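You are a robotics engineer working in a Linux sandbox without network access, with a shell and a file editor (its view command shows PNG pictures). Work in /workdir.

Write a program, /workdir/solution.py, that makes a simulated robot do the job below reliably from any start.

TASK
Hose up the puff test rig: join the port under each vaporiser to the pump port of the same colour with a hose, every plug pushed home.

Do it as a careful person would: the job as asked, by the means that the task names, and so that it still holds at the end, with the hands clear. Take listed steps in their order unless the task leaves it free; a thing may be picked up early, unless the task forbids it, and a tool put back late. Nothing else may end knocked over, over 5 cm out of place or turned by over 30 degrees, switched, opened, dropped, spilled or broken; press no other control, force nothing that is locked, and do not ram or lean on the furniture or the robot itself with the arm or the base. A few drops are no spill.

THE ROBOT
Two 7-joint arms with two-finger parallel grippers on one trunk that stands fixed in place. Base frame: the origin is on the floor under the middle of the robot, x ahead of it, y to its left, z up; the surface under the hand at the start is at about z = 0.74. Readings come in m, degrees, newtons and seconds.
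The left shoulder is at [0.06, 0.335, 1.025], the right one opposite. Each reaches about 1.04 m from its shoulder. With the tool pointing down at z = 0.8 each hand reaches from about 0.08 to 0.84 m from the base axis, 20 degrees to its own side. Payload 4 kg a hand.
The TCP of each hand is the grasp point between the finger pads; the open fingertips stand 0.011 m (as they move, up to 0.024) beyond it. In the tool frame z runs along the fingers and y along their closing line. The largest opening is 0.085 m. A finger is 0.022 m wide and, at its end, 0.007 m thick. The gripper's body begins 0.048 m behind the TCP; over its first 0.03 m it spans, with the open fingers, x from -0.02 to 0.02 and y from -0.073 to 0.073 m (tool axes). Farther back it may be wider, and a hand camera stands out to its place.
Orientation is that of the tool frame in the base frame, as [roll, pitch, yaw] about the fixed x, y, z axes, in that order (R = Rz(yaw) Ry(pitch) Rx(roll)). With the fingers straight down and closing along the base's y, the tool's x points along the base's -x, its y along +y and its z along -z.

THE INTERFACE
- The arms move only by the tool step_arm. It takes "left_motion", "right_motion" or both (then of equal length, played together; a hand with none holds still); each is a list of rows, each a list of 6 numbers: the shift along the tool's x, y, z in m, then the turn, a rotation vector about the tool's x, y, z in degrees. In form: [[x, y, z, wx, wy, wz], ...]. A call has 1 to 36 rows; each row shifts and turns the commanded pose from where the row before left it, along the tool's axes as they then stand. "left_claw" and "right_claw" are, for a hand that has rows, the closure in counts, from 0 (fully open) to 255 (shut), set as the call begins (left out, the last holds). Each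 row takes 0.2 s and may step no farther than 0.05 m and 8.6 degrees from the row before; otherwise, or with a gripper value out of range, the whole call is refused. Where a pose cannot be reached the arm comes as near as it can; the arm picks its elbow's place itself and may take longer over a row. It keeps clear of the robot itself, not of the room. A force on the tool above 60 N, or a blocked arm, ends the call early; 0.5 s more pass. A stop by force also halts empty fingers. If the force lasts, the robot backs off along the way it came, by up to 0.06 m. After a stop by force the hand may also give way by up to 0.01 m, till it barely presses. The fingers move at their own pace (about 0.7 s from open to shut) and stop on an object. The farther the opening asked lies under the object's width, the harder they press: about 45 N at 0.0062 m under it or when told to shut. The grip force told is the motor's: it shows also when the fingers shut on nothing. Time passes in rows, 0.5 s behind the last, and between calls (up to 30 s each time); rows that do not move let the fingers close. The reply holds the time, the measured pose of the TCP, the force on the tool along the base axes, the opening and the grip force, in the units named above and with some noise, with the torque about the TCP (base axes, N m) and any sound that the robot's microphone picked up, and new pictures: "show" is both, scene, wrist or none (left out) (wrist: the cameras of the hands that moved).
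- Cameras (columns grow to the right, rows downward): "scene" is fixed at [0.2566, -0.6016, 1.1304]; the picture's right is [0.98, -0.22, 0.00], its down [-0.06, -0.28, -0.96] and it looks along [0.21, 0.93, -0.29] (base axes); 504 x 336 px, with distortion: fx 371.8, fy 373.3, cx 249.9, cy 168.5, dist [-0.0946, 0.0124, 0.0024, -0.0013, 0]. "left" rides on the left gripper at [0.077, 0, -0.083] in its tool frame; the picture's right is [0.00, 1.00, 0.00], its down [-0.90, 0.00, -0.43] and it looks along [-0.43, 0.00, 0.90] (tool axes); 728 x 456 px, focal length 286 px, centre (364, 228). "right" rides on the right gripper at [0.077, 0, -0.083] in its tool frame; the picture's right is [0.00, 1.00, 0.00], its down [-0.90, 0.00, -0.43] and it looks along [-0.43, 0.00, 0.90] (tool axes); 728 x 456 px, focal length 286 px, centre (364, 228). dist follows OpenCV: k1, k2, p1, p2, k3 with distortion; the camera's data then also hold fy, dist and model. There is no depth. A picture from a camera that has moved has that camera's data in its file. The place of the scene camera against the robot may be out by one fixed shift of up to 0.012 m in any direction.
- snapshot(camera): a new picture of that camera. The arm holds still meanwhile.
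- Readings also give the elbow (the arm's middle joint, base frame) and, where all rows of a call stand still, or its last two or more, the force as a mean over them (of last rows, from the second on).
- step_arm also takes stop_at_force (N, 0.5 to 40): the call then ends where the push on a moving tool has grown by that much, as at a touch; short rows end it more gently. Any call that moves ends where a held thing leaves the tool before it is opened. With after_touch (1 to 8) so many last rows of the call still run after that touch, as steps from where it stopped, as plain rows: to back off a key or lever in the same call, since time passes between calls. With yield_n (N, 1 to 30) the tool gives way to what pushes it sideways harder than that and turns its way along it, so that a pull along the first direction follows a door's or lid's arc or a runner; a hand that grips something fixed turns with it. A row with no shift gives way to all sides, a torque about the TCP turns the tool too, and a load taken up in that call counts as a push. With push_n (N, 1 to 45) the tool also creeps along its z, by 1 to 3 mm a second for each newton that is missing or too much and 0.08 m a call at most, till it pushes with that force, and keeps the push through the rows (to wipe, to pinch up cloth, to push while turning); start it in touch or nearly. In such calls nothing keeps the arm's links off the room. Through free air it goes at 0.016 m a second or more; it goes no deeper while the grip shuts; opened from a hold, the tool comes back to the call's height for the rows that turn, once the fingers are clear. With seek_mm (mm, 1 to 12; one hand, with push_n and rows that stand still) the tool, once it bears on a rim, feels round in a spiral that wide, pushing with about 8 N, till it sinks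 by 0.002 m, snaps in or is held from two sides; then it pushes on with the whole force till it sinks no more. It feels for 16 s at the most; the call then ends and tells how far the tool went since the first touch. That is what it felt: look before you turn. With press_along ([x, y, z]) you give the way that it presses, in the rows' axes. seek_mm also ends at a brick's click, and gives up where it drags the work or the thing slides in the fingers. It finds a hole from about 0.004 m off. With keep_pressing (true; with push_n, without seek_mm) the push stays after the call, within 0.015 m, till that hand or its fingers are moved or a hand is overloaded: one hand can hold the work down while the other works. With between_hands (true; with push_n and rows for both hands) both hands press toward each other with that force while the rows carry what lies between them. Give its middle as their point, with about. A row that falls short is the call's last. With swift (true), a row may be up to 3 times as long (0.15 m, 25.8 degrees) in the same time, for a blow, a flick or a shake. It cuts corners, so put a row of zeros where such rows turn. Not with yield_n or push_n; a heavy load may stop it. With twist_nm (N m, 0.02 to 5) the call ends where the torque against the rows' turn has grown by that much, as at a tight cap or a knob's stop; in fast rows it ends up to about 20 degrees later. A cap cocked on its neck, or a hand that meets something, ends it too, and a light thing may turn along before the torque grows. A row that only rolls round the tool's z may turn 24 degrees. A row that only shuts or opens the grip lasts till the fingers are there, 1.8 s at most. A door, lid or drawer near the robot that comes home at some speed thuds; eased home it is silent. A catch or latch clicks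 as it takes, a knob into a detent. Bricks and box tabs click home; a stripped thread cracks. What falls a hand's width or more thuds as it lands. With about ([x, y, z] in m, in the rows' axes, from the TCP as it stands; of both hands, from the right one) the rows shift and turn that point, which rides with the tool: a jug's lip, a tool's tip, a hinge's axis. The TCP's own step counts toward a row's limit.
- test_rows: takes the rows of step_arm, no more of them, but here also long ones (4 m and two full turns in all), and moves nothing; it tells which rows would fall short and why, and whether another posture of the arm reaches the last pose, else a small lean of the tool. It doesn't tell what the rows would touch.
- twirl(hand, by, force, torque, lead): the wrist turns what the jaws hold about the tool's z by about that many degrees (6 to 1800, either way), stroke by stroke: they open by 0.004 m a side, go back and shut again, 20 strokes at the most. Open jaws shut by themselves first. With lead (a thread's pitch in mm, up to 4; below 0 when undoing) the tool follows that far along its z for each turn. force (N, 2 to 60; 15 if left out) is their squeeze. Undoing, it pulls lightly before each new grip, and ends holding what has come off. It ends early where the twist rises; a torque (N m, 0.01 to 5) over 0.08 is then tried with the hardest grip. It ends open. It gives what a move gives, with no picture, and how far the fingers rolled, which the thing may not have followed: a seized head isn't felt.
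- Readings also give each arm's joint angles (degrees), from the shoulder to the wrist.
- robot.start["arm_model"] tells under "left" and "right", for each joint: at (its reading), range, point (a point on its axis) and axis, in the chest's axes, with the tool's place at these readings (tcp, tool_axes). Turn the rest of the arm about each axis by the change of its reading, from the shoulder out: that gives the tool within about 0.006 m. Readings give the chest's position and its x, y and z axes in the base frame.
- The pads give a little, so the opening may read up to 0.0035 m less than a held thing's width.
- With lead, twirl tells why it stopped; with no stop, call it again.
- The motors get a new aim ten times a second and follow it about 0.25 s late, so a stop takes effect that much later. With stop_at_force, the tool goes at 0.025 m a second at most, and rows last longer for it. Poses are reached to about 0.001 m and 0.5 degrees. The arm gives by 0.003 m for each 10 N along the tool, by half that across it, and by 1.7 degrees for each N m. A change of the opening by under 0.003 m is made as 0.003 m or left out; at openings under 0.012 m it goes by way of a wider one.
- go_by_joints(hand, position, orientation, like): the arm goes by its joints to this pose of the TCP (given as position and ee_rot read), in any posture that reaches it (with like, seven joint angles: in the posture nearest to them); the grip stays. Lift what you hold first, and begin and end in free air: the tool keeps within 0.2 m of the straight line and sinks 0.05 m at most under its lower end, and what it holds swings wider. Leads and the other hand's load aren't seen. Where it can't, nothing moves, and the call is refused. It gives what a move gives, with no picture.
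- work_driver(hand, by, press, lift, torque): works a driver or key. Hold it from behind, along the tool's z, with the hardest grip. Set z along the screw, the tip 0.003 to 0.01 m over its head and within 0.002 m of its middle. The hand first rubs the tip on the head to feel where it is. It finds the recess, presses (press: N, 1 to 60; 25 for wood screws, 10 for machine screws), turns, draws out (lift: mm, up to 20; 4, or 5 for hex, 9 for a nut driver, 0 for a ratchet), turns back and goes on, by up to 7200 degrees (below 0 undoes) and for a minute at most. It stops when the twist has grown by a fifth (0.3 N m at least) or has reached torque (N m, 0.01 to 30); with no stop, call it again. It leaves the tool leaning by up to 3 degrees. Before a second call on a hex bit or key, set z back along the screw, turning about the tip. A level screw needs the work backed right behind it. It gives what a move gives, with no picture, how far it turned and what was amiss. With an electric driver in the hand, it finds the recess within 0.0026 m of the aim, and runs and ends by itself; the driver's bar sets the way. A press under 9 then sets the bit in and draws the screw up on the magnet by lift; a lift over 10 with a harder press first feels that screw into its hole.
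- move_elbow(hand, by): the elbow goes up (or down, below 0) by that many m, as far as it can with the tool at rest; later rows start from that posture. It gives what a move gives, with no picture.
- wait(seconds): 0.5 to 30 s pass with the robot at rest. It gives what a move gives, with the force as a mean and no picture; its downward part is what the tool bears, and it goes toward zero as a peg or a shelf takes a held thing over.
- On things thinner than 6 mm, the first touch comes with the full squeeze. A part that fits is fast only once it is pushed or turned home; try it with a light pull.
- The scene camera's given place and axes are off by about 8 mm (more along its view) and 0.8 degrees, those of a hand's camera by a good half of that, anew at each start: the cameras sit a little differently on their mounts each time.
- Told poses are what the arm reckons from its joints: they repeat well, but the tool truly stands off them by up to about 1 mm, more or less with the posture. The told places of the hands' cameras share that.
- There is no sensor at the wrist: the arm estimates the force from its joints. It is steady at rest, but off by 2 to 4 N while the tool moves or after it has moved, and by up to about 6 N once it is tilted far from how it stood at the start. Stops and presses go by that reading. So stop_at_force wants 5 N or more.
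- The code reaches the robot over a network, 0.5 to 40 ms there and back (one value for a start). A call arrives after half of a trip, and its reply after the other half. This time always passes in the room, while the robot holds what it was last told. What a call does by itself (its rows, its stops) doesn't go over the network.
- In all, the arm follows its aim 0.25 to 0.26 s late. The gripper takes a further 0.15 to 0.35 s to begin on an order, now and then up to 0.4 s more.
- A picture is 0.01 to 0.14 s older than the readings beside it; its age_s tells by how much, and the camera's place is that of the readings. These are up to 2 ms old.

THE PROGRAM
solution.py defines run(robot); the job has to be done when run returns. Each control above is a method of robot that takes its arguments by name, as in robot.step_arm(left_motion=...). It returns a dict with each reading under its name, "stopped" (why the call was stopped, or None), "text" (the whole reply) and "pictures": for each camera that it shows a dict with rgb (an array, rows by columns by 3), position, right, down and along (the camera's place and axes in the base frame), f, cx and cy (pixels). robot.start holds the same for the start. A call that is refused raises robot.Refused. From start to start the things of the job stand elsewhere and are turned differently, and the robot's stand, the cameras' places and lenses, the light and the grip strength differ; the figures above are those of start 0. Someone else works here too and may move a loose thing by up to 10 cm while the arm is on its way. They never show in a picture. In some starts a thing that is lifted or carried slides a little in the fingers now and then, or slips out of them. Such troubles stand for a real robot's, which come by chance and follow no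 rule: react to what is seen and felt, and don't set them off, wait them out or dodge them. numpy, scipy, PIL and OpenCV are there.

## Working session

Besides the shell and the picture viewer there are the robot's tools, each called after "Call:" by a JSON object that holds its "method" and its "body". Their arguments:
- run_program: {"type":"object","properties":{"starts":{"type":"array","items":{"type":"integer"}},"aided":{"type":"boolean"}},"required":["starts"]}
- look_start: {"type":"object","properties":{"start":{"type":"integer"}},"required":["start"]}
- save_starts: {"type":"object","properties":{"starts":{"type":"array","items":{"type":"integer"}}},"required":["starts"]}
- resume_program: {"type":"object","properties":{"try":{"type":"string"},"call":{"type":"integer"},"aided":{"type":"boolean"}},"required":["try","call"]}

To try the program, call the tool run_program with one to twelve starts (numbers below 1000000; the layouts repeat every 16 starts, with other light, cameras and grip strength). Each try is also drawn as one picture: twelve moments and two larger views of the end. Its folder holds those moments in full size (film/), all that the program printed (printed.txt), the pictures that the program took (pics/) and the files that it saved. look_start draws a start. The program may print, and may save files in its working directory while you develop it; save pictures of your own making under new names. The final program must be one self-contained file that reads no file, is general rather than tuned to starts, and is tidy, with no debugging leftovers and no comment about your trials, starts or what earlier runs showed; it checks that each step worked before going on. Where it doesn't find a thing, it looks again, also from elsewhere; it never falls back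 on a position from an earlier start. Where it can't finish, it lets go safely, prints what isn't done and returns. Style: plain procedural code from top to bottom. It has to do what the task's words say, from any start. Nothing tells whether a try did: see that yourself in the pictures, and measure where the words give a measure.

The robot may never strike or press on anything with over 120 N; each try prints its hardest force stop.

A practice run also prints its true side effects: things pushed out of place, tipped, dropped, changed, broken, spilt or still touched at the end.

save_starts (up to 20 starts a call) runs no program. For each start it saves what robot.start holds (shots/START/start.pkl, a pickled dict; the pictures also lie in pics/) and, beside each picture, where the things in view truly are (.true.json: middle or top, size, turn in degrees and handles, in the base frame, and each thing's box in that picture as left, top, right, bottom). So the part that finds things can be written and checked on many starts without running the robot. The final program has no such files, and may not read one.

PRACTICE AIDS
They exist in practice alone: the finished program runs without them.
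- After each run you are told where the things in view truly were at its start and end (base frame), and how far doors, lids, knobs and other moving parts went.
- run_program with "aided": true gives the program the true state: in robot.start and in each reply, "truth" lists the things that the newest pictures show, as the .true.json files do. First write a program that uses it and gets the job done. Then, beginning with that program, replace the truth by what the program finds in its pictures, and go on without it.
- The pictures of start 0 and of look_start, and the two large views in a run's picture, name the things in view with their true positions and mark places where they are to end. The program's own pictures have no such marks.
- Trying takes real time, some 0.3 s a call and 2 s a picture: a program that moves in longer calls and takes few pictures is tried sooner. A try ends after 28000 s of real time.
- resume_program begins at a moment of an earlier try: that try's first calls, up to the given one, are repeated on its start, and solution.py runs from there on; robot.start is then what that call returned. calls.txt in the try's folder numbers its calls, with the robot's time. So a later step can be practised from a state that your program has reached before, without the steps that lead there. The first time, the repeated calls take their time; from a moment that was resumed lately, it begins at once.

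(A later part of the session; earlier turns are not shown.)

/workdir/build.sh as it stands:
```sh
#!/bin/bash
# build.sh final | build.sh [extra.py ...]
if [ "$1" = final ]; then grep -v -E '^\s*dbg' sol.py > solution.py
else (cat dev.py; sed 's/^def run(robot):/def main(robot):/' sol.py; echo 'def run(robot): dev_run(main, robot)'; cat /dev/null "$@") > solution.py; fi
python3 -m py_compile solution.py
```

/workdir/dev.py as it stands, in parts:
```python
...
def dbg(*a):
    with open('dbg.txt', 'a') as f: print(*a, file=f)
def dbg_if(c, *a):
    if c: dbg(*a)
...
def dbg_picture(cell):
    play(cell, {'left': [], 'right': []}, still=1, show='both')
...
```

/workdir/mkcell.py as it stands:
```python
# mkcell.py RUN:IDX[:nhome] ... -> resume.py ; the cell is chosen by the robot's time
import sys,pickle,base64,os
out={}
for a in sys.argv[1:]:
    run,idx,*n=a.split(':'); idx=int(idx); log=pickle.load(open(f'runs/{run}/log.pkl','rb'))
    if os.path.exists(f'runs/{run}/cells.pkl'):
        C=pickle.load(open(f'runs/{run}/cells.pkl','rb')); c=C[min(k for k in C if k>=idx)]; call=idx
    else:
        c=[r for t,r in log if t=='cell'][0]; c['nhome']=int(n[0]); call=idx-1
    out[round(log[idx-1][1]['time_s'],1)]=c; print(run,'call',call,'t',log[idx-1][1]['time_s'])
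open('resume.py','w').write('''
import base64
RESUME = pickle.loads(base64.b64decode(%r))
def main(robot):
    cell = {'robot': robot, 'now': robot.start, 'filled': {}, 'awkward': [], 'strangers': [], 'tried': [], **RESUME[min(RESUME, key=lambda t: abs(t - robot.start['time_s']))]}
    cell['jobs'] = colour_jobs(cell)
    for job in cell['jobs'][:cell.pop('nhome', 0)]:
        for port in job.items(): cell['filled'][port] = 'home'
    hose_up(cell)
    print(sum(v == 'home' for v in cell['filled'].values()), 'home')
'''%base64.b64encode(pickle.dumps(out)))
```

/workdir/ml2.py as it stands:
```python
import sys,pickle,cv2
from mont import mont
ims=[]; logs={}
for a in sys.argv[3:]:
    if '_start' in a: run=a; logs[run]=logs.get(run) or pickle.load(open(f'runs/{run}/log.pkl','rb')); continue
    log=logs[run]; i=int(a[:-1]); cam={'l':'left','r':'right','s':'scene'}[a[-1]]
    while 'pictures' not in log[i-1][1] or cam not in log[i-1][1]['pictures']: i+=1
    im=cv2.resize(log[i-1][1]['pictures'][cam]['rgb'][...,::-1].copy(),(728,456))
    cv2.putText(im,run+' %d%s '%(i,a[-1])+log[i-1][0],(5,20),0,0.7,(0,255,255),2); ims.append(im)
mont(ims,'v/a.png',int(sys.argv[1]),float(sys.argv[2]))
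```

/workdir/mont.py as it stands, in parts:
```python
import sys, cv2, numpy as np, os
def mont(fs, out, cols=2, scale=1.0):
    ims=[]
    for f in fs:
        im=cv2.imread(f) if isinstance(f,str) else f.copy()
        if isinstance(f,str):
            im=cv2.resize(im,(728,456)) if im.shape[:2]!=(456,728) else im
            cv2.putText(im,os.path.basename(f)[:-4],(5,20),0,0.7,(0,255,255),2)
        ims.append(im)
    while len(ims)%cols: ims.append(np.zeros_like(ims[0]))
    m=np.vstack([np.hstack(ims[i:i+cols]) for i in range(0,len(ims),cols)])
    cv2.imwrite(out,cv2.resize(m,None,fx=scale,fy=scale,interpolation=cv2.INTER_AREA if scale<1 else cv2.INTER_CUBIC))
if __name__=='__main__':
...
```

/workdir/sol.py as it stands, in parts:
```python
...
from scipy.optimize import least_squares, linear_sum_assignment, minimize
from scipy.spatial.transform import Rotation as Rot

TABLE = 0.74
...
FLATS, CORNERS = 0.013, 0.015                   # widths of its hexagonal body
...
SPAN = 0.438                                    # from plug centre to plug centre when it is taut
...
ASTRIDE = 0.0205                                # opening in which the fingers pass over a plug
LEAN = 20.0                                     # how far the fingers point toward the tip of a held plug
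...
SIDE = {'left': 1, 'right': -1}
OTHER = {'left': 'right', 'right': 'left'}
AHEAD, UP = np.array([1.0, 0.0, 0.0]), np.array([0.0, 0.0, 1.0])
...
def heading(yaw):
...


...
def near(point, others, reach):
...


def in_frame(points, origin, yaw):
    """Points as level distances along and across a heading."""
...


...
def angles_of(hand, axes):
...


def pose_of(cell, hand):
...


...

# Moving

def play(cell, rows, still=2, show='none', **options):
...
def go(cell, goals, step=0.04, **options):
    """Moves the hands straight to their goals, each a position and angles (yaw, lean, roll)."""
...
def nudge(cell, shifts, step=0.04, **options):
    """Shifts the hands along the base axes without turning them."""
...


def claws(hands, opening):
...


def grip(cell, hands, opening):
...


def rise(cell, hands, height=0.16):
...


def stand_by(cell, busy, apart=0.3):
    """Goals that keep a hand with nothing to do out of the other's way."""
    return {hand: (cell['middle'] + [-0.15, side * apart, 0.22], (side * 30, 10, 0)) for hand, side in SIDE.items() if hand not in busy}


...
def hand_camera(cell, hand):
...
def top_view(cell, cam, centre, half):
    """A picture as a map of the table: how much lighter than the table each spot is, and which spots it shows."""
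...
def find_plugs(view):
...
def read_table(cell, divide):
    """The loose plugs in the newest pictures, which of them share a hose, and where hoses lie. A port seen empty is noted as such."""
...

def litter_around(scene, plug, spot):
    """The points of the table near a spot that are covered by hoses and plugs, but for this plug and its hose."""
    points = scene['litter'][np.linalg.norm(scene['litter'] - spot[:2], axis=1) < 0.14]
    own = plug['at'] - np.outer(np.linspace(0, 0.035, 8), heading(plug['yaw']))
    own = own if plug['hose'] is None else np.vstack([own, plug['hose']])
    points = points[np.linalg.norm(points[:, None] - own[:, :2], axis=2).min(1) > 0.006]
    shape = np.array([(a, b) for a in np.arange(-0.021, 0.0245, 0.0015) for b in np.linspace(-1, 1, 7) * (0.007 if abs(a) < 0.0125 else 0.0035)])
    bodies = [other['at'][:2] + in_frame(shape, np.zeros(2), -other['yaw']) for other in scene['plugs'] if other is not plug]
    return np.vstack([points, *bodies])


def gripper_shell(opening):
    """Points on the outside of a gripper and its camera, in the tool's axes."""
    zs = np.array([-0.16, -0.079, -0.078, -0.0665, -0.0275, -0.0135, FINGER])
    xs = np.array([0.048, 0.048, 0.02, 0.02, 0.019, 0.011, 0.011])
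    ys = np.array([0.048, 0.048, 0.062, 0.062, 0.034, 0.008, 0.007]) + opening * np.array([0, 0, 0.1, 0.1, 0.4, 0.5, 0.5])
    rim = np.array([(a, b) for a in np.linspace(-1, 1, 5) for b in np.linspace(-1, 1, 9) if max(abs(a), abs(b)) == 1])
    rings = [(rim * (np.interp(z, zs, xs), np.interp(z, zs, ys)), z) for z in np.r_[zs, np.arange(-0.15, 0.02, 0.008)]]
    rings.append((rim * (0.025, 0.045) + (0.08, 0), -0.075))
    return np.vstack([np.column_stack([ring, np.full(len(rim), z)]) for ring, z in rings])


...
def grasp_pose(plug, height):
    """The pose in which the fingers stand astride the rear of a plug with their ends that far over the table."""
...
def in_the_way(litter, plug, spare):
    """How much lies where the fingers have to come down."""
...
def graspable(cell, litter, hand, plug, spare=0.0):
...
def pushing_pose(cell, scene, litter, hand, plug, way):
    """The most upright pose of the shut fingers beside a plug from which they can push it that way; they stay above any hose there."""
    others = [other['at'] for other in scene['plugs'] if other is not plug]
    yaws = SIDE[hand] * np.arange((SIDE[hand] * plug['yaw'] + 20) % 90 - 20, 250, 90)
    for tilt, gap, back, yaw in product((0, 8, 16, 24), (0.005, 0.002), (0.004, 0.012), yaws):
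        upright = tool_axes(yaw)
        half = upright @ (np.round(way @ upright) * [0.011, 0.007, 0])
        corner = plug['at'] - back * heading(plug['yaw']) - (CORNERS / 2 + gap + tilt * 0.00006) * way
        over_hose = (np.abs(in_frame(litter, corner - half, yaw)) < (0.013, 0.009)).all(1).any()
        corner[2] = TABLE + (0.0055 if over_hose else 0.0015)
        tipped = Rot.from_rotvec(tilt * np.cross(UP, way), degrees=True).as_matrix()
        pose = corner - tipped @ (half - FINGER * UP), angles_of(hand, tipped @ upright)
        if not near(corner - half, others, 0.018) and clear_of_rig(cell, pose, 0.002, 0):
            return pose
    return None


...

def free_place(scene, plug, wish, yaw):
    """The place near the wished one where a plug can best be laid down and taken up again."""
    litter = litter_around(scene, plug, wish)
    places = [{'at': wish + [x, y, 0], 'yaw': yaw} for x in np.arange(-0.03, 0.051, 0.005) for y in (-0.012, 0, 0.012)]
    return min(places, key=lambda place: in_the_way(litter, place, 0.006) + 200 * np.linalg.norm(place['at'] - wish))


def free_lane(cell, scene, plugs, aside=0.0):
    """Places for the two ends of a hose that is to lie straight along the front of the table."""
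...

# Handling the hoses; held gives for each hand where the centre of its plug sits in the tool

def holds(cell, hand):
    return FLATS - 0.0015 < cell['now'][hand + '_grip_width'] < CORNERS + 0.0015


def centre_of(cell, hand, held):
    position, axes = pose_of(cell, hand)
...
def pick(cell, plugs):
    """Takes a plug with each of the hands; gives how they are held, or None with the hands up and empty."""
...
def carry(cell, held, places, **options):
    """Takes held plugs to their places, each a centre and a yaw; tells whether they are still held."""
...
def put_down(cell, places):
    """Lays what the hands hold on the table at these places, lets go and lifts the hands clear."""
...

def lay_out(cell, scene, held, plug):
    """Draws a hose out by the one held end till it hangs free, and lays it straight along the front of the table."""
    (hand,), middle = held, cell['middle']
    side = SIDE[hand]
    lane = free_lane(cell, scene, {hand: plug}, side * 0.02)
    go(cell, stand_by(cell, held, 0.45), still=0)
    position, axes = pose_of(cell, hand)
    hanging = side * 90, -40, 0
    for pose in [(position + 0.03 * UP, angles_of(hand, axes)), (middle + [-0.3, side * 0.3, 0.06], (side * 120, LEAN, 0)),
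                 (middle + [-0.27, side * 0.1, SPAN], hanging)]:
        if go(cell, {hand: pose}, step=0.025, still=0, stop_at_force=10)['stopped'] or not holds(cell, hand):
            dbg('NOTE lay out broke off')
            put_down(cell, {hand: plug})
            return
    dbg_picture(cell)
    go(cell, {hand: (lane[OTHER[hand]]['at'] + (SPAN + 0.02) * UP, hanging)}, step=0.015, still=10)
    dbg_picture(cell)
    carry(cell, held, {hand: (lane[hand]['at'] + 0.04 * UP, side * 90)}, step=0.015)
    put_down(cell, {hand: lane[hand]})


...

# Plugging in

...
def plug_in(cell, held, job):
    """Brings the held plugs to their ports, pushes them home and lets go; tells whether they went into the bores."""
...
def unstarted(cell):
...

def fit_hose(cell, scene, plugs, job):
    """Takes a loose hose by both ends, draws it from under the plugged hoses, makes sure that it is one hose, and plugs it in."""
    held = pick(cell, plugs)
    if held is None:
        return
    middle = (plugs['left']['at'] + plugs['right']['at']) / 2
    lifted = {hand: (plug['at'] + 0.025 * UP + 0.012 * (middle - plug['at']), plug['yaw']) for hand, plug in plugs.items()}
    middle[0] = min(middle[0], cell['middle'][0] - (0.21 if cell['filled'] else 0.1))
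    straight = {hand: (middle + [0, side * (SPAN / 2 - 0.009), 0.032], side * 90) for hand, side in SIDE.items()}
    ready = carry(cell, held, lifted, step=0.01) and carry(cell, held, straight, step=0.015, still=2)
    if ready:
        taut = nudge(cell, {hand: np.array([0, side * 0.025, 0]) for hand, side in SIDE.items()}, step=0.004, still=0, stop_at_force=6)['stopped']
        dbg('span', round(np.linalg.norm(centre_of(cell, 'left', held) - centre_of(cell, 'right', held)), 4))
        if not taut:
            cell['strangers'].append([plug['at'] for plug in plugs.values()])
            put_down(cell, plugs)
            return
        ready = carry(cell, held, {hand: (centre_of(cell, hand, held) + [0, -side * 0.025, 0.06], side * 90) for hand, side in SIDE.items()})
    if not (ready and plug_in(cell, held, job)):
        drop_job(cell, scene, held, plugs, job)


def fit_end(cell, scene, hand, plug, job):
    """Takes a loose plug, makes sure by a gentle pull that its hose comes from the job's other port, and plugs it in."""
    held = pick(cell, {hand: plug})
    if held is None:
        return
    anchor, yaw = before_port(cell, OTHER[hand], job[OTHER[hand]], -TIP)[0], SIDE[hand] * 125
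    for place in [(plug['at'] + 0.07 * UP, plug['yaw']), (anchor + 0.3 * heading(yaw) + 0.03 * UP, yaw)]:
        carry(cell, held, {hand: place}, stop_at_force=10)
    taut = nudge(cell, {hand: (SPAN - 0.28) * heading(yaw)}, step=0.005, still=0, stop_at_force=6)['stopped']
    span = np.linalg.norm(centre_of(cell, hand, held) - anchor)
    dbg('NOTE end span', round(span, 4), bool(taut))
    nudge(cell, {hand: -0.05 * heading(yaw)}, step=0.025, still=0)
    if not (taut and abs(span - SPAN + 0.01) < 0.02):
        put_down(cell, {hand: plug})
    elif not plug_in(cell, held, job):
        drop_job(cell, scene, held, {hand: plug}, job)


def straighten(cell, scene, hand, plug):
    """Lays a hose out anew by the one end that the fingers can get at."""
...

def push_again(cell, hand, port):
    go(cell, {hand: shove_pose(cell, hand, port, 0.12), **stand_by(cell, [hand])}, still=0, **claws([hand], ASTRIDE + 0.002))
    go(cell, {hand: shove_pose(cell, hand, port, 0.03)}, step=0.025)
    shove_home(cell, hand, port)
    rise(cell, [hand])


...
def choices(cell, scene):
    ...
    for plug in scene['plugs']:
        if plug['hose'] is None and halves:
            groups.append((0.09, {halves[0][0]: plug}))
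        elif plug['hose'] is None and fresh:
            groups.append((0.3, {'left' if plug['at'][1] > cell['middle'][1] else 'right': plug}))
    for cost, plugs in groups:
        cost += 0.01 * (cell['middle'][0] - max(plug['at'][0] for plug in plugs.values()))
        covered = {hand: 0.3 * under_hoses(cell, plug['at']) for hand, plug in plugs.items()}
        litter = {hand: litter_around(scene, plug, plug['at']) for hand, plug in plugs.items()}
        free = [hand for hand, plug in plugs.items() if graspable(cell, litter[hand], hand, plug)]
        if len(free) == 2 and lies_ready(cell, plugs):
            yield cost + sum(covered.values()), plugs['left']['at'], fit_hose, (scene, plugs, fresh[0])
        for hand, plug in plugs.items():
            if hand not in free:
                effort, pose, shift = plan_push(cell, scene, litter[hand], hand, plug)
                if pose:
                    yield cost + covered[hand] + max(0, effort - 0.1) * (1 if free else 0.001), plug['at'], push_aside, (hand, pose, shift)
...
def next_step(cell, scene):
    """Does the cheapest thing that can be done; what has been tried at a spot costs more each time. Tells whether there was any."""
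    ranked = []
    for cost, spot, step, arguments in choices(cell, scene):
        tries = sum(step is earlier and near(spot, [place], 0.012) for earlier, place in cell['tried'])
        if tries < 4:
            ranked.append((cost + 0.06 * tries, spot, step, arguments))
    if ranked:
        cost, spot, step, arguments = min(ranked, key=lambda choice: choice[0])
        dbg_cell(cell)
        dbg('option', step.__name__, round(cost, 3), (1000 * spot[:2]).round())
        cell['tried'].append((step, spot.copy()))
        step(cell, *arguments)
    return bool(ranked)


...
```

```bash
cd /workdir && awk '$1==21{p=1} p' runs/018_start13/dbg.txt | grep -v -E "^[0-9]+ [a-z_]+ l " | cut -c1-170 | head -78
```

```text
21 look_over r 0.5365 -0.11 0.9687 | -179.9 -8.2 179.7 F 0.49 0.99 -0.03 w 0.0203 t 418.2 
plugs 412,232,94(0.87) 423,-197,-81(0.75) pairs [(0, 1, 5)]
option fit_hose 0.102 [412. 232.]
22 pick r 0.4208 -0.1848 0.9265 | -179.9 20.0 99.5 F 1.6 0.6 -0.5 w 0.0203 t 423.4 
23 pick r 0.4212 -0.1848 0.8259 | -179.8 20.0 99.6 F -0.97 2.38 -0.89 w 0.0203 t 425.1 
refit left along 0.1 across -1.6 turn 0.2 score 0.79
refit right along -0.7 across 0.5 turn 0.7 score 0.50
24 pick r 0.4213 -0.1832 0.7859 | 179.8 20.2 99.9 F 0.76 2.44 0.76 w 0.0203 t 427.9 
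26 pick r 0.4218 -0.1833 0.7663 | 179.8 20.2 99.9 F 0.9 0.2 1.1 w 0.0203 t 432.0 row 7 (right hand): the force on the to
27 pick r 0.422 -0.1834 0.7663 | 179.7 20.2 99.9 F 1.0 0.1 0.6 w 0.0203 t 432.7 
28 pick r 0.4211 -0.1827 0.7666 | -179.7 20.0 100.1 F 0.23 0.29 0.99 w 0.0148 t 434.6 
29 carry r 0.4212 -0.1817 0.7919 | 179.8 20.2 99.4 F 0.7 1.4 -0.8 w 0.0148 t 435.8 
30 carry r 0.4182 -0.179 0.7982 | -179.9 19.7 90.0 F -0.36 -0.16 -0.11 w 0.0148 t 437.1 
31 fit_hose r 0.4185 -0.1876 0.7987 | -179.9 19.6 90.0 F -1.1 1.3 -0.6 w 0.0148 t 438.6 row 5 (left hand): the force on the too
span 0.4373
32 carry r 0.4174 -0.1634 0.8588 | -179.9 20.2 90.0 F 0.5 -1.3 -1.0 w 0.0144 t 439.9 
33 carry r 0.5528 -0.0645 0.8653 | 180.0 20.0 179.8 F -0.6 0.4 1.1 w 0.0144 t 443.4 
34 carry r 0.5871 -0.0652 0.8355 | 180.0 20.1 -179.8 F 1.8 1.6 1.4 w 0.0144 t 444.4 
35 carry r 0.5942 -0.0653 0.8047 | 180.0 20.1 -179.7 F 0.93 0.59 1.33 w 0.0144 t 446.1 
AIM left -0.1
AIM right 0.6
FACE left 0 depth 0.8 first 0.8 False
START left 0 depth 6.3 first 3.3 False
45 carry r 0.5979 -0.0654 0.8142 | 180.0 20.1 -179.7 F 0.73 0.2 2.65 w 0.0144 t 459.6 
46 carry r 0.6042 -0.0656 0.8132 | -179.9 19.7 179.9 F 0.1 1.9 3.5 w 0.0144 t 461.2 row 5 (right hand): the force on the to
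47 press r 0.6044 -0.0652 0.8131 | -179.8 19.2 179.8 F -11.69 0.98 4.85 w 0.0144 t 462.7 
FACE right 0 depth 1.4 first 1.3 False
48 press r 0.6039 -0.0665 0.8148 | -179.6 20.8 -179.9 F -4.71 2.71 1.18 w 0.0144 t 464.3 
49 start_plug r 0.6026 -0.067 0.8156 | -179.6 21.3 -179.9 F 0.3 2.2 2.1 w 0.0144 t 465.0 
50 carry r 0.597 -0.0657 0.8054 | 179.7 20.1 179.8 F 0.83 2.99 0.95 w 0.0144 t 466.1 
51 carry r 0.605 -0.0655 0.8053 | -179.6 19.6 -180.0 F 0.8 1.0 2.0 w 0.0144 t 467.8 row 6 (right hand): the force on the to
52 press r 0.6051 -0.0658 0.8058 | -179.8 18.7 -179.7 F -11.53 -0.44 4.91 w 0.0144 t 469.3 
START right 0 depth 1.9 first 2.1 False
53 press r 0.6067 -0.0657 0.808 | -180.0 19.6 -179.7 F -2.44 2.77 1.47 w 0.0144 t 470.9 
54 start_plug r 0.6064 -0.066 0.8077 | 179.8 20.2 -179.6 F 5.6 2.9 -0.8 w 0.0144 t 471.6 
55 carry r 0.597 -0.0677 0.8062 | -179.8 20.0 179.6 F -0.13 1.45 1.51 w 0.0144 t 472.7 
56 carry r 0.6045 -0.0664 0.8051 | -180.0 19.9 -180.0 F -0.1 2.1 2.4 w 0.0144 t 474.5 row 6 (right hand): the force on the to
57 press r 0.6076 -0.0652 0.8081 | -179.8 18.5 179.7 F -7.36 0.55 2.95 w 0.0131 t 487.0 row 5 (right hand): it sank and bears a
     ['the right tool went since the first touch: [0.0023, 0.0005, 0.0022]']
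58 press r 0.6081 -0.0654 0.8086 | -179.6 17.5 -180.0 F -11.26 0.57 4.04 w 0.0131 t 488.6 
START right 4 depth 4.5 first 1.7 False
59 press r 0.6078 -0.0654 0.8084 | -179.9 18.0 179.8 F -3.55 2.79 -0.68 w 0.0131 t 490.1 
PUSH left 20 depth 8.4 False lean 18
PUSH left 24 depth 9.8 False lean 20
     ['heard: snap']
PUSH left 28 depth 14.8 True lean 24
64 press r 0.6084 -0.0655 0.8073 | -179.6 20.3 180.0 F -19.47 -0.02 0.35 w 0.0131 t 510.6 
PUSH right 20 depth 5.8 False lean 20
65 press r 0.6083 -0.0655 0.8051 | -179.7 25.3 179.7 F -22.89 0.5 -1.44 w 0.0131 t 515.3 
PUSH right 24 depth 7.3 False lean 25
66 press r 0.6085 -0.0654 0.8026 | -179.6 32.7 -179.9 F -26.77 0.95 -3.53 w 0.0131 t 520.0 
PUSH right 28 depth 9.8 False lean 33
67 press r 0.6099 -0.0664 0.7989 | 180.0 39.0 -179.2 F -30.26 -2.41 -3.42 w 0.0131 t 524.8 
PUSH right 31 depth 13.0 False lean 39
68 press r 0.6143 -0.0664 0.7967 | 179.2 42.6 -179.6 F -29.69 -4.15 3.07 w 0.0131 t 530.0 row 21 (right hand): the arm was blocke
     ['heard: snap']
PUSH right 34 depth 18.3 True lean 43
69 press r 0.6143 -0.0665 0.7967 | 179.2 42.6 -179.6 F -2.08 2.28 4.95 w 0.0131 t 531.5 
70 plug_in r 0.6145 -0.0656 0.797 | 179.1 42.5 -179.6 F -1.28 3.34 3.55 w 0.0216 t 533.5 
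71 plug_in r 0.6111 -0.0663 0.8364 | 179.2 42.6 -179.6 F 1.2 1.3 2.7 w 0.0216 t 534.6 
72 rise r 0.6109 -0.0659 0.9246 | 179.2 42.6 -179.7 F 1.9 3.0 1.0 w 0.0216 t 536.2 
73 look_over r 0.5356 -0.1095 0.9704 | 179.8 -7.9 -179.7 F 1.49 1.65 0.22 w 0.0216 t 539.0 
plugs pairs []
74 look_over r 0.4992 -0.0547 0.9596 | -179.7 -0.1 179.8 F 0.08 2.63 -0.05 w 0.0216 t 541.7 
plugs pairs []
```

```bash
cd /workdir && awk '$1==21{p=1} p' runs/019_start2/dbg.txt | grep -v -E "^[0-9]+ [a-z_]+ r " | cut -c1-150 | head -75; python3 ml2.py 4 0.6 018_start13 12s 14s 23r 35r 019_start2 12s 14s 23l 35l
```

```text
21 look_over l 0.5341 0.1995 0.9696 | 179.9 -8.2 -179.9 F 0.38 -0.3 1.77 w 0.0204 t 428.5 
plugs 422,288,83(0.74) 441,-140,-86(0.86) pairs [(0, 1, 6)]
option fit_hose 0.102 [422. 288.]
22 pick l 0.4205 0.2759 0.9255 | -179.7 20.1 -97.1 F 2.5 -1.2 1.6 w 0.0204 t 433.1 
23 pick l 0.4196 0.2748 0.8256 | -179.9 20.1 -97.2 F -0.42 -0.61 1.25 w 0.0204 t 434.8 
refit left along -1.5 across -1.0 turn 3.5 score 0.46
refit right along 1.4 across -2.0 turn -1.6 score 0.74
24 pick l 0.4217 0.2736 0.7866 | 179.6 20.0 -94.9 F 1.53 -0.34 2.03 w 0.0204 t 437.4 
25 pick l 0.4227 0.274 0.7662 | 179.7 20.0 -94.4 F 0.4 0.5 3.6 w 0.0204 t 439.4 row 7 (left hand): the force on the too
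27 pick l 0.4222 0.274 0.7662 | -179.8 20.1 -94.2 F 0.3 0.4 2.1 w 0.0204 t 442.1 
28 pick l 0.4216 0.2743 0.7668 | -179.8 20.1 -94.2 F 0.35 0.93 1.62 w 0.0147 t 444.6 
29 carry l 0.4208 0.2736 0.7918 | 179.9 19.8 -97.2 F 0.9 -0.5 0.4 w 0.0147 t 445.7 
30 carry l 0.428 0.2711 0.7993 | 179.9 20.1 -90.0 F 0.54 -0.47 1.58 w 0.0147 t 447.0 
31 fit_hose l 0.4292 0.2802 0.7994 | 180.0 19.8 -90.1 F 0.7 -2.8 0.3 w 0.0147 t 448.6 row 5 (right hand): the force on the to
span 0.4359
32 carry l 0.4281 0.2554 0.8591 | -179.9 20.2 -89.7 F 1.5 0.1 0.4 w 0.0147 t 449.7 
33 carry l 0.5532 0.2633 0.8658 | 180.0 20.1 179.8 F -0.6 0.0 1.5 w 0.0147 t 453.0 
34 carry l 0.586 0.2636 0.8343 | 179.9 20.1 179.7 F -0.2 0.5 1.9 w 0.0147 t 453.9 
35 carry l 0.5943 0.2645 0.8053 | 179.9 20.1 179.7 F 0.66 0.22 0.72 w 0.0147 t 455.6 
AIM left -0.6
AIM right -1.7
36 carry l 0.598 0.2647 0.8147 | -179.9 19.6 179.8 F -1.25 -0.77 1.89 w 0.0147 t 456.7 
37 carry l 0.6035 0.2648 0.8136 | 179.7 19.6 179.7 F -0.8 -0.8 1.9 w 0.0147 t 458.3 row 5 (left hand): the force on the too
38 press l 0.6039 0.2645 0.8136 | 179.6 18.4 179.4 F -12.51 -0.56 3.4 w 0.0147 t 459.8 
FACE left 0 depth 0.7 first 0.7 False
39 press l 0.6033 0.2648 0.8157 | 179.8 20.0 -180.0 F -4.33 -0.91 1.06 w 0.0147 t 461.3 
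40 start_plug l 0.6008 0.2649 0.8158 | 179.7 20.2 179.9 F -0.3 -0.1 2.3 w 0.0147 t 462.0 
41 carry l 0.5971 0.2649 0.8051 | 179.9 19.7 179.5 F -0.09 0.15 0.9 w 0.0147 t 463.1 
42 carry l 0.6035 0.2648 0.8051 | 179.7 20.1 179.9 F 0.1 0.6 1.3 w 0.0147 t 464.6 row 5 (left hand): the force on the too
43 press l 0.6049 0.2639 0.8077 | 179.0 19.6 179.6 F -12.16 -0.22 3.41 w 0.0147 t 466.1 
START left 0 depth 2.1 first 0.9 False
44 press l 0.6056 0.2637 0.8078 | 179.1 20.3 179.7 F -3.63 -0.87 -1.58 w 0.0147 t 467.6 
45 start_plug l 0.6014 0.2647 0.808 | 179.1 20.5 179.7 F -0.1 0.6 0.6 w 0.0144 t 469.1 
46 carry l 0.5988 0.2653 0.8064 | -179.8 20.1 -179.8 F 0.78 -0.19 1.97 w 0.0144 t 470.9 
47 carry l 0.604 0.2647 0.8059 | -179.9 19.7 179.5 F 0.2 -0.8 1.7 w 0.0144 t 472.5 row 5 (left hand): the force on the too
48 press l 0.6064 0.2634 0.8087 | 177.2 20.0 178.9 F -7.98 0.38 2.81 w 0.0132 t 489.6 
     ['the left tool went since the first touch: [0.0025, -0.0014, 0.003]']
49 press l 0.6068 0.2635 0.8091 | 177.3 19.2 178.8 F -12.27 1.01 4.25 w 0.0132 t 491.1 
START left 4 depth 3.9 first 1.2 False
50 press l 0.6063 0.2638 0.8086 | 177.8 20.2 178.8 F -4.27 1.0 -0.09 w 0.0132 t 492.6 
FACE right 0 depth 2.7 first 2.7 False
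START right 0 depth 8.5 first 5.6 False
60 press l 0.6077 0.2647 0.8083 | 178.8 19.6 178.7 F -21.03 1.12 1.74 w 0.0132 t 509.7 
PUSH left 20 depth 4.9 False lean 20
61 press l 0.6085 0.2651 0.8083 | 179.0 21.8 178.2 F -25.18 0.83 0.09 w 0.0132 t 514.4 
PUSH left 24 depth 6.5 False lean 22
62 press l 0.608 0.2656 0.807 | 179.2 28.8 177.3 F -27.58 1.61 -3.16 w 0.0132 t 519.1 
PUSH left 28 depth 8.3 False lean 29
63 press l 0.6089 0.2659 0.807 | 179.7 34.2 177.9 F -31.21 0.86 -5.05 w 0.0135 t 523.8 
PUSH left 31 depth 10.9 False lean 34
64 press l 0.6094 0.2645 0.8067 | -179.9 44.9 -179.2 F -33.54 -1.23 -6.29 w 0.0135 t 528.5 
PUSH left 34 depth 14.2 False lean 45
65 press l 0.6074 0.2635 0.8039 | 179.8 50.6 -178.1 F -9.46 -0.51 -7.62 w 0.0132 t 530.2 
PUSH right 20 depth 10.4 False lean 17
     ['heard: snap']
PUSH right 24 depth 14.6 True lean 19
69 plug_in l 0.6072 0.2635 0.804 | 179.7 50.5 -178.3 F -1.41 1.96 2.36 w 0.0216 t 543.4 
70 shove_home l 0.5937 0.2661 0.8058 | -179.9 3.4 -180.0 F 0.19 0.08 1.57 w 0.0216 t 546.8 
71 shove_home l 0.5937 0.2661 0.8058 | -179.9 3.4 -180.0 F 0.18 0.2 1.12 w 0.0096 t 548.7 
72 shove_home l 0.6127 0.2655 0.8049 | -179.9 3.4 -180.0 F -1.3 -0.7 0.6 w 0.0096 t 550.6 
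73 shove_home l 0.6127 0.2655 0.8049 | -179.9 3.4 -180.0 F -1.31 -0.68 0.7 w 0.0225 t 552.5 
74 plug_in l 0.6093 0.2663 0.8458 | -179.9 3.4 -180.0 F -0.3 -0.8 -0.6 w 0.0225 t 553.6 
75 rise l 0.6089 0.2661 0.9237 | -179.9 3.4 -179.9 F 0.3 -0.5 -1.0 w 0.0225 t 554.8 
76 look_over l 0.5339 0.1989 0.9701 | -179.8 -7.8 -179.9 F 0.9 -1.11 0.62 w 0.0195 t 556.6 
plugs 585,276,7(0.74) pairs []
77 look_over l 0.4978 0.254 0.9598 | 179.7 -0.2 -180.0 F 1.09 -0.63 0.25 w 0.0195 t 559.3 
NOTE port empty left 4
plugs 584,276,10(0.69) pairs []
option fit_end 0.091 [584. 276.]
78 pick l 0.5725 0.2739 0.9261 | -179.7 19.7 -170.3 F 0.3 -1.0 1.0 w 0.0195 t 562.6 
79 pick l 0.5721 0.2747 0.8258 | 179.8 20.2 -170.1 F 0.0 0.64 0.95 w 0.0195 t 564.3 
refit left along -1.3 across 0.3 turn 0.1 score 0.62
80 pick l 0.5702 0.2727 0.7864 | 179.7 20.2 -170.1 F 0.62 -0.66 2.28 w 0.0195 t 567.1 
81 pick l 0.5698 0.2746 0.7664 | -179.8 20.2 -170.0 F -0.7 0.1 3.8 w 0.0195 t 569.0 row 7 (left hand): the force on the too
82 pick l 0.5701 0.2736 0.7664 | -179.7 20.2 -170.0 F -0.6 0.7 2.9 w 0.0195 t 569.7 
```

View /workdir/v/a.png

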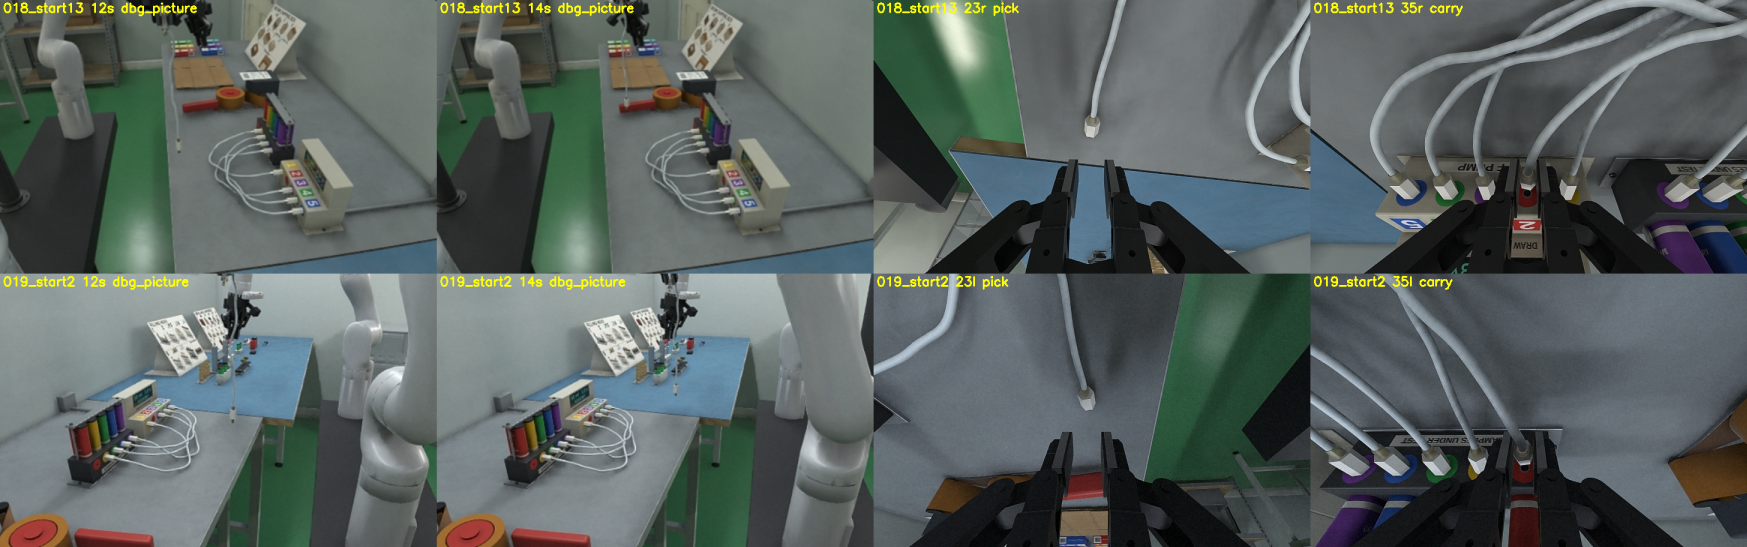

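```bash
cd /workdir && python3 - <<'EOF'
s=open('sol.py').read()
s=s.replace("""for hand, side in SIDE.items() if hand not in busy}""","""
            for hand, side in SIDE.items() if hand not in busy and not holds(cell, hand)}""").replace("(side * 30, 10, 0)) \n","(side * 30, 10, 0))\n")
# holds moves up to the geometry part
h='''def holds(cell, hand):
    return FLATS - 0.0015 < cell['now'][hand + '_grip_width'] < CORNERS + 0.0015


'''
s=s.replace(h,'').replace("# Moving\n",h+"# Moving\n")
s=s.replace("(0.005, 0.002), (0.004, 0.012), yaws)","(0.005, 0.002), (0.015, 0.004), yaws)")
a=s.index('def lay_out('); b=s.index('# Plugging in')
s=s[:a]+'''def lay_out(cell, held, lane):
    """Draws a hose out by the one held end till it hangs free, and lays it straight along a lane; tells whether that went well."""
    (hand,), middle = held, cell['middle']
    side = SIDE[hand]
    go(cell, stand_by(cell, held, 0.45), still=0)
    position, axes = pose_of(cell, hand)
    hanging = side * 90, -40, 0
    for pose in [(position + 0.03 * UP, angles_of(hand, axes)), (middle + [-0.3, side * 0.3, 0.06], (side * 120, LEAN, 0)),
                 (middle + [-0.27, side * 0.1, SPAN], hanging)]:
        if go(cell, {hand: pose}, step=0.025, still=0, stop_at_force=10)['stopped'] or not holds(cell, hand):
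            dbg('NOTE lay out broke off')
            return False
    go(cell, {hand: (lane[OTHER[hand]]['at'] + [0, side * 0.03, SPAN + 0.02], hanging)}, step=0.015, still=10)
    dbg_picture(cell)
    return carry(cell, held, {hand: (lane[hand]['at'] + 0.03 * UP, side * 90)}, step=0.015)


def take_other_end(cell, scene, held, plugs):
    """Lays out a hose that is held by one end and takes the other end too; gives how they are held, or None with the hands empty."""
    (hand,) = held
    plug, other = plugs[hand], OTHER[hand]
    lane = free_lane(cell, scene, {hand: plug})
    if not lay_out(cell, held, lane):
        put_down(cell, {hand: plug})
        return None
    go(cell, {other: grasp_pose(lane[other], 0.16)}, show='wrist', **claws([other], ASTRIDE))
    ends = find_plugs(top_view(cell, hand_camera(cell, other), lane[other]['at'], np.array([0.08, 0.1])))
    ends = [end for end in ends if not near(end['at'], [seen['at'] for seen in scene['plugs']], 0.004)]
    dbg('NOTE other end', [((1000 * (end['at'] - lane[other]['at'])[:2]).round().tolist(), round(end['yaw']), round(end['score'], 2)) for end in ends])
    end = max(ends, key=lambda end: end['score'], default=None)
    taken = end and graspable(cell, litter_around(scene, plug, end['at']), other, end) and pick(cell, {other: end})
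    if not taken:
        put_down(cell, {hand: lane[hand]})
        return None
    plugs.update({hand: lane[hand], other: end})
    return {**held, **taken}


'''+s[b:]
open('sol.py','w').write(s)
EOF
grep -n "drop_job\|straighten\|lay_out\|free_lane" sol.py
```

```text
606:def free_lane(cell, scene, plugs, aside=0.0):
688:def lay_out(cell, held, lane):
709:    lane = free_lane(cell, scene, {hand: plug})
710:    if not lay_out(cell, held, lane):
873:        drop_job(cell, scene, held, plugs, job)
891:        drop_job(cell, scene, held, {hand: plug}, job)
894:def straighten(cell, scene, hand, plug):
898:        lay_out(cell, scene, held, plug)
945:                yield cost + covered[hand] + 0.13, plug['at'], straighten, (scene, hand, plug)
```

```bash
cd /workdir && python3 - <<'EOF'
s=open('sol.py').read()
def between(a,b,new):
    global s
    i=s.index(a); j=s.index(b,i); s=s[:i]+new+s[j:]
between('def litter_around(','def gripper_shell(','''def litter_besides(scene, *plugs):
    """The points of the table that are covered by hoses and plugs, but for these plugs and their hose."""
    own = [plug['at'][:2] - np.outer(np.linspace(0, 0.035, 8), heading(plug['yaw'])[:2]) for plug in plugs]
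    own += [plug['hose'][:, :2] for plug in plugs if plug['hose'] is not None]
    points = scene['litter'][KDTree(np.vstack(own)).query(scene['litter'])[0] > 0.006]
    shape = np.array([(a, b) for a in np.arange(-0.021, 0.0245, 0.0015) for b in np.linspace(-1, 1, 7) * (0.007 if abs(a) < 0.0125 else 0.0035)])
    others = [other for other in scene['plugs'] if all(other is not plug for plug in plugs)]
    return np.vstack([points] + [other['at'][:2] + in_frame(shape, np.zeros(2), -other['yaw']) for other in others])


''')
s=s.replace("from scipy.spatial.transform","from scipy.spatial import KDTree\nfrom scipy.spatial.transform")
between('def free_place(','# Handling the hoses','''def free_place(litter, wish, yaw):
    """The place near the wished one where a plug can best be laid down and taken up again."""
    places = [{'at': wish + [x, y, 0], 'yaw': yaw} for x in np.arange(-0.03, 0.051, 0.005) for y in (-0.012, 0, 0.012)]
    return min(places, key=lambda place: in_the_way(litter, place, 0.006) + 200 * np.linalg.norm(place['at'] - wish))


def free_lane(cell, litter):
    """Places for the two ends of a hose that is to lie straight along the front of the table."""
    middle = np.array([cell['middle'][0] - 0.215, cell['middle'][1], TABLE + FLATS / 2])
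    return {hand: free_place(litter, middle + [0, side * 0.2, 0], side * 90.0) for hand, side in SIDE.items()}


''')
between('def take_other_end(','# Plugging in','''def take_other_end(cell, litter, held, plugs):
    """Lays out a hose that is held by one end and takes the other end too; gives how they are held, or None with the hands empty."""
    (hand,), lane = held, free_lane(cell, litter)
    other = OTHER[hand]
    if not lay_out(cell, held, lane):
        put_down(cell, {hand: plugs[hand]})
        return None
    go(cell, {hand: grasp_pose(lane[hand], 0.03), other: grasp_pose(lane[other], 0.16)}, show='wrist', **claws([other], ASTRIDE))
    scene = read_table(cell, lane[hand]['at'][1])
    ends = [end for end in scene['plugs'] if near(end['at'], [lane[other]['at']], 0.07) and not near(end['at'], litter_of_plugs, 0.002)]
    dbg('NOTE other end', [((1000 * (end['at'] - lane[other]['at'])[:2]).round().tolist(), round(end['yaw']), round(end['score'], 2)) for end in ends])
    end = min(ends, key=lambda end: np.linalg.norm(end['at'] - lane[other]['at']), default=None)
    taken = end and graspable(cell, litter_besides(scene, end), other, end) and pick(cell, {other: end})
    if not taken:
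        put_down(cell, {hand: lane[hand]})
        return None
    plugs.update({hand: lane[hand], other: end})
    return {**held, **taken}


def stretch(cell, held, plugs):
    """Draws a hose that is held by both ends from under the plugged hoses; tells whether it came free and a gentle pull shows it to be one hose."""
    middle = (plugs['left']['at'] + plugs['right']['at']) / 2
    lifted = {hand: (plug['at'] + 0.025 * UP + 0.012 * (middle - plug['at']), plug['yaw']) for hand, plug in plugs.items()}
    middle[0] = min(middle[0], cell['middle'][0] - (0.21 if cell['filled'] else 0.1))
    straight = {hand: (middle + [0, side * (SPAN / 2 - 0.009), 0.032], side * 90) for hand, side in SIDE.items()}
    if not (carry(cell, held, lifted, step=0.01) and carry(cell, held, straight, step=0.015, still=2, stop_at_force=12)):
        return False
    dbg_if(cell['now']['stopped'], 'NOTE snagged')
    if not cell['now']['stopped']:
        if nudge(cell, {hand: np.array([0, side * 0.025, 0]) for hand, side in SIDE.items()}, step=0.004, still=0, stop_at_force=6)['stopped']:
            dbg('span', round(np.linalg.norm(centre_of(cell, 'left', held) - centre_of(cell, 'right', held)), 4))
            return carry(cell, held, {hand: (centre_of(cell, hand, held) + [0, -side * 0.025, 0.06], side * 90) for hand, side in SIDE.items()})
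        dbg('NOTE strangers')
        cell['strangers'].append([plug['at'] for plug in plugs.values()])
    carry(cell, held, lifted)
    return False


def drop_job(cell, litter, held, plugs, job, keep=False):
    """Frees the hands when a hose could not be plugged in, so that it lies well for the next try.

    With keep, a hand whose hose has dropped from the other one holds on, and its hold is given.
    """
    idle = [hand for hand in held if (hand, job[hand]) in cell['filled'] or cell['now'][hand + '_grip_width'] < 0.003]
    busy = {hand: centre for hand, centre in held.items() if hand not in idle}
    dbg('NOTE drop job', 'idle', idle)
    if idle:
        grip(cell, idle, ASTRIDE + 0.002)
        rise(cell, idle)
        go(cell, stand_by(cell, busy), still=0)
    places = free_lane(cell, litter)
    if all(near(centre_of(cell, hand, held), [plugs[hand]['at']], 0.04) for hand in busy):
        places = plugs
    elif job not in unstarted(cell):
        (hand,) = busy
        wish = cell['rows'][OTHER[hand]]['ports'][job[OTHER[hand]]] + [-0.2, SIDE[hand] * 0.28, 0]
        places = {hand: free_place(litter, wish, SIDE[hand] * 90.0)}
    elif keep and idle:
        return busy
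    if busy:
        put_down(cell, {hand: places[hand] for hand in busy})
    return None


''')
s=s.replace("""if near(end['at'], [lane[other]['at']], 0.07) and not near(end['at'], litter_of_plugs, 0.002)]""","""if near(end['at'], [lane[other]['at']], 0.07)]""")
between('def fit_hose(','def fit_end(','''def fit_hose(cell, scene, plugs, job):
    """Takes a loose hose by both ends, or first by the one that the fingers can get at, and plugs it in."""
    litter, plugs = litter_besides(scene, *plugs.values()), dict(plugs)
    held = pick(cell, plugs)
    for keep in (True, True, False):
        if held and len(held) == 1:
            held = take_other_end(cell, litter, held, plugs)
        if not held or (stretch(cell, held, plugs) and plug_in(cell, held, job)):
            return
        held = drop_job(cell, litter, held, plugs, job, keep)


''')
s=s.replace("drop_job(cell, scene, held, {hand: plug}, job)","drop_job(cell, litter_besides(scene, plug), held, {hand: plug}, job)")
between('def straighten(','def push_again(','')
s=s.replace("plug['at'], straighten, (scene, hand, plug)","plug['at'], fit_hose, (scene, {hand: plug}, fresh[0])")
s=s.replace("litter_around(scene, plug, plug['at'])","litter_besides(scene, plug)")
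s=s.replace("dbg('option', step.__name__, round","dbg('option', step.__name__ + ('1' if step is fit_hose and len(arguments[1]) == 1 else ''), round")
open('sol.py','w').write(s)
EOF
grep -n "litter_around" sol.py; python3 mkcell.py 016_start13:183:4 016_start2:181:4 016_start3:228:4 016_start15:200:3; ./build.sh resume.py
```

```text
016_start13 call 182 t 347.0
016_start2 call 180 t 357.4
016_start3 call 227 t 468.9
016_start15 call 199 t 417.2
```

Call:
{"method": "resume_program", "body": {"try": "016_start3", "call": 227}}

```text
start 3: the program ran to its end; ended at 606 s after 57 calls; force stops 0; side effects: none; picture: runs/020_start3/film.png
truly, at the start (base frame, m): silicone hose middle [0.379, -0.029, 0.743]; hose plug middle [0.376, 0.189, 0.746], turned -74.0 degrees; hose plug middle [0.382, -0.246, 0.746], turned 114.0 degrees; silicone hose middle [0.406, 0.01, 0.743]; hose plug middle [0.45, 0.221, 0.746], turned -126.0 degrees; hose plug middle [0.399, -0.207, 0.746], turned 118.0 degrees; silicone hose middle [0.503, -0.05, 0.744]; hose plug middle [0.493, 0.163, 0.747], turned 103.0 degrees; hose plug middle [0.457, -0.26, 0.747], turned -110.0 degrees; silicone hose middle [0.599, 0.009, 0.743]; hose plug middle [0.596, 0.226, 0.746], turned -73.0 degrees; hose plug middle [0.602, -0.209, 0.746], turned 114.0 degrees; silicone hose middle [0.549, -0.054, 0.743]; hose plug middle [0.539, 0.163, 0.746], turned -67.0 degrees; hose plug middle [0.559, -0.271, 0.746], turned 122.0 degrees; red tape gun middle [0.558, 0.389, 0.769], turned 10.0 degrees
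truly, at the end (base frame, m): silicone hose middle [0.525, 0.027, 0.766]; hose plug middle [0.628, 0.128, 0.785], turned -90.0 degrees; hose plug middle [0.628, -0.08, 0.785], turned 90.0 degrees; silicone hose middle [0.537, -0.081, 0.774]; hose plug middle [0.628, 0.056, 0.785], turned 93.0 degrees; hose plug middle [0.628, -0.223, 0.785], turned 150.0 degrees; silicone hose middle [0.538, -0.05, 0.772]; hose plug middle [0.628, 0.092, 0.785], turned -89.0 degrees; hose plug middle [0.629, -0.188, 0.785], turned 30.0 degrees; silicone hose middle [0.538, 0.027, 0.774]; hose plug middle [0.628, 0.164, 0.785], turned 87.0 degrees; hose plug middle [0.628, -0.115, 0.785], turned 122.0 degrees; silicone hose middle [0.521, -0.058, 0.762]; hose plug middle [0.628, 0.02, 0.785], turned -100.0 degrees; hose plug middle [0.628, -0.152, 0.785], turned -96.0 degrees; red tape gun middle [0.558, 0.389, 0.769], turned 10.0 degrees
10 home
```

Call:
{"method": "resume_program", "body": {"try": "016_start2", "call": 180}}

```text
start 2: the program ran to its end; ended at 509 s after 60 calls; force stops 0; side effects: none; picture: runs/021_start2/film.png
truly, at the start (base frame, m): silicone hose middle [0.382, 0.04, 0.743]; hose plug middle [0.384, 0.258, 0.746], turned -74.0 degrees; hose plug middle [0.38, -0.177, 0.746], turned 113.0 degrees; silicone hose middle [0.444, 0.051, 0.743]; hose plug middle [0.441, 0.269, 0.746], turned -73.0 degrees; hose plug middle [0.448, -0.166, 0.746], turned 114.0 degrees; silicone hose middle [0.464, 0.119, 0.743]; hose plug middle [0.452, 0.336, 0.746], turned -70.0 degrees; hose plug middle [0.475, -0.098, 0.746], turned 117.0 degrees; silicone hose middle [0.59, 0.038, 0.745]; hose plug middle [0.509, 0.237, 0.746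], turned -1.0 degrees; hose plug middle [0.62, -0.166, 0.746], turned -8.0 degrees; silicone hose middle [0.571, 0.126, 0.743]; hose plug middle [0.56, 0.342, 0.746], turned -131.0 degrees; hose plug middle [0.563, -0.09, 0.746], turned 61.0 degrees; red tape gun middle [0.558, 0.489, 0.769], turned 10.0 degrees
truly, at the end (base frame, m): silicone hose middle [0.537, 0.018, 0.773]; hose plug middle [0.628, 0.156, 0.785], turned 115.0 degrees; hose plug middle [0.628, -0.124, 0.785], turned 149.0 degrees; silicone hose middle [0.525, 0.128, 0.763]; hose plug middle [0.628, 0.228, 0.785], turned 92.0 degrees; hose plug middle [0.628, 0.02, 0.785], turned -108.0 degrees; silicone hose middle [0.538, 0.055, 0.77]; hose plug middle [0.628, 0.192, 0.785], turned -113.0 degrees; hose plug middle [0.628, -0.088, 0.785], turned 104.0 degrees; silicone hose middle [0.538, 0.126, 0.773]; hose plug middle [0.628, 0.264, 0.785], turned 87.0 degrees; hose plug middle [0.628, -0.016, 0.785], turned 108.0 degrees; silicone hose middle [0.525, 0.051, 0.763]; hose plug middle [0.628, 0.12, 0.785], turned 91.0 degrees; hose plug middle [0.628, -0.052, 0.785], turned -168.0 degrees; red tape gun middle [0.558, 0.489, 0.769], turned 10.0 degrees
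10 home
```

```bash
cd /workdir && python3 brief.py 02 x
```

```text
020_start3 
   @1 FIT1 0.231 [465. 181.] <@16 3 plugs 0 pairs max 0> {other end [([17.0, -23.0], -94, np.float64(0.83))]} l24:10.9!(17) r20:13.5!(19)
021_start2 
   @1 FIT1 0.23 [491. 227.] <@16 1 plugs 0 pairs max 0> {other end [([20.0, -27.0], -94, np.float64(0.82))]} l28:13.8!(27) r28:17.9!(31)
```

```bash
cd /workdir && ./build.sh
```

```text
(no output)
```

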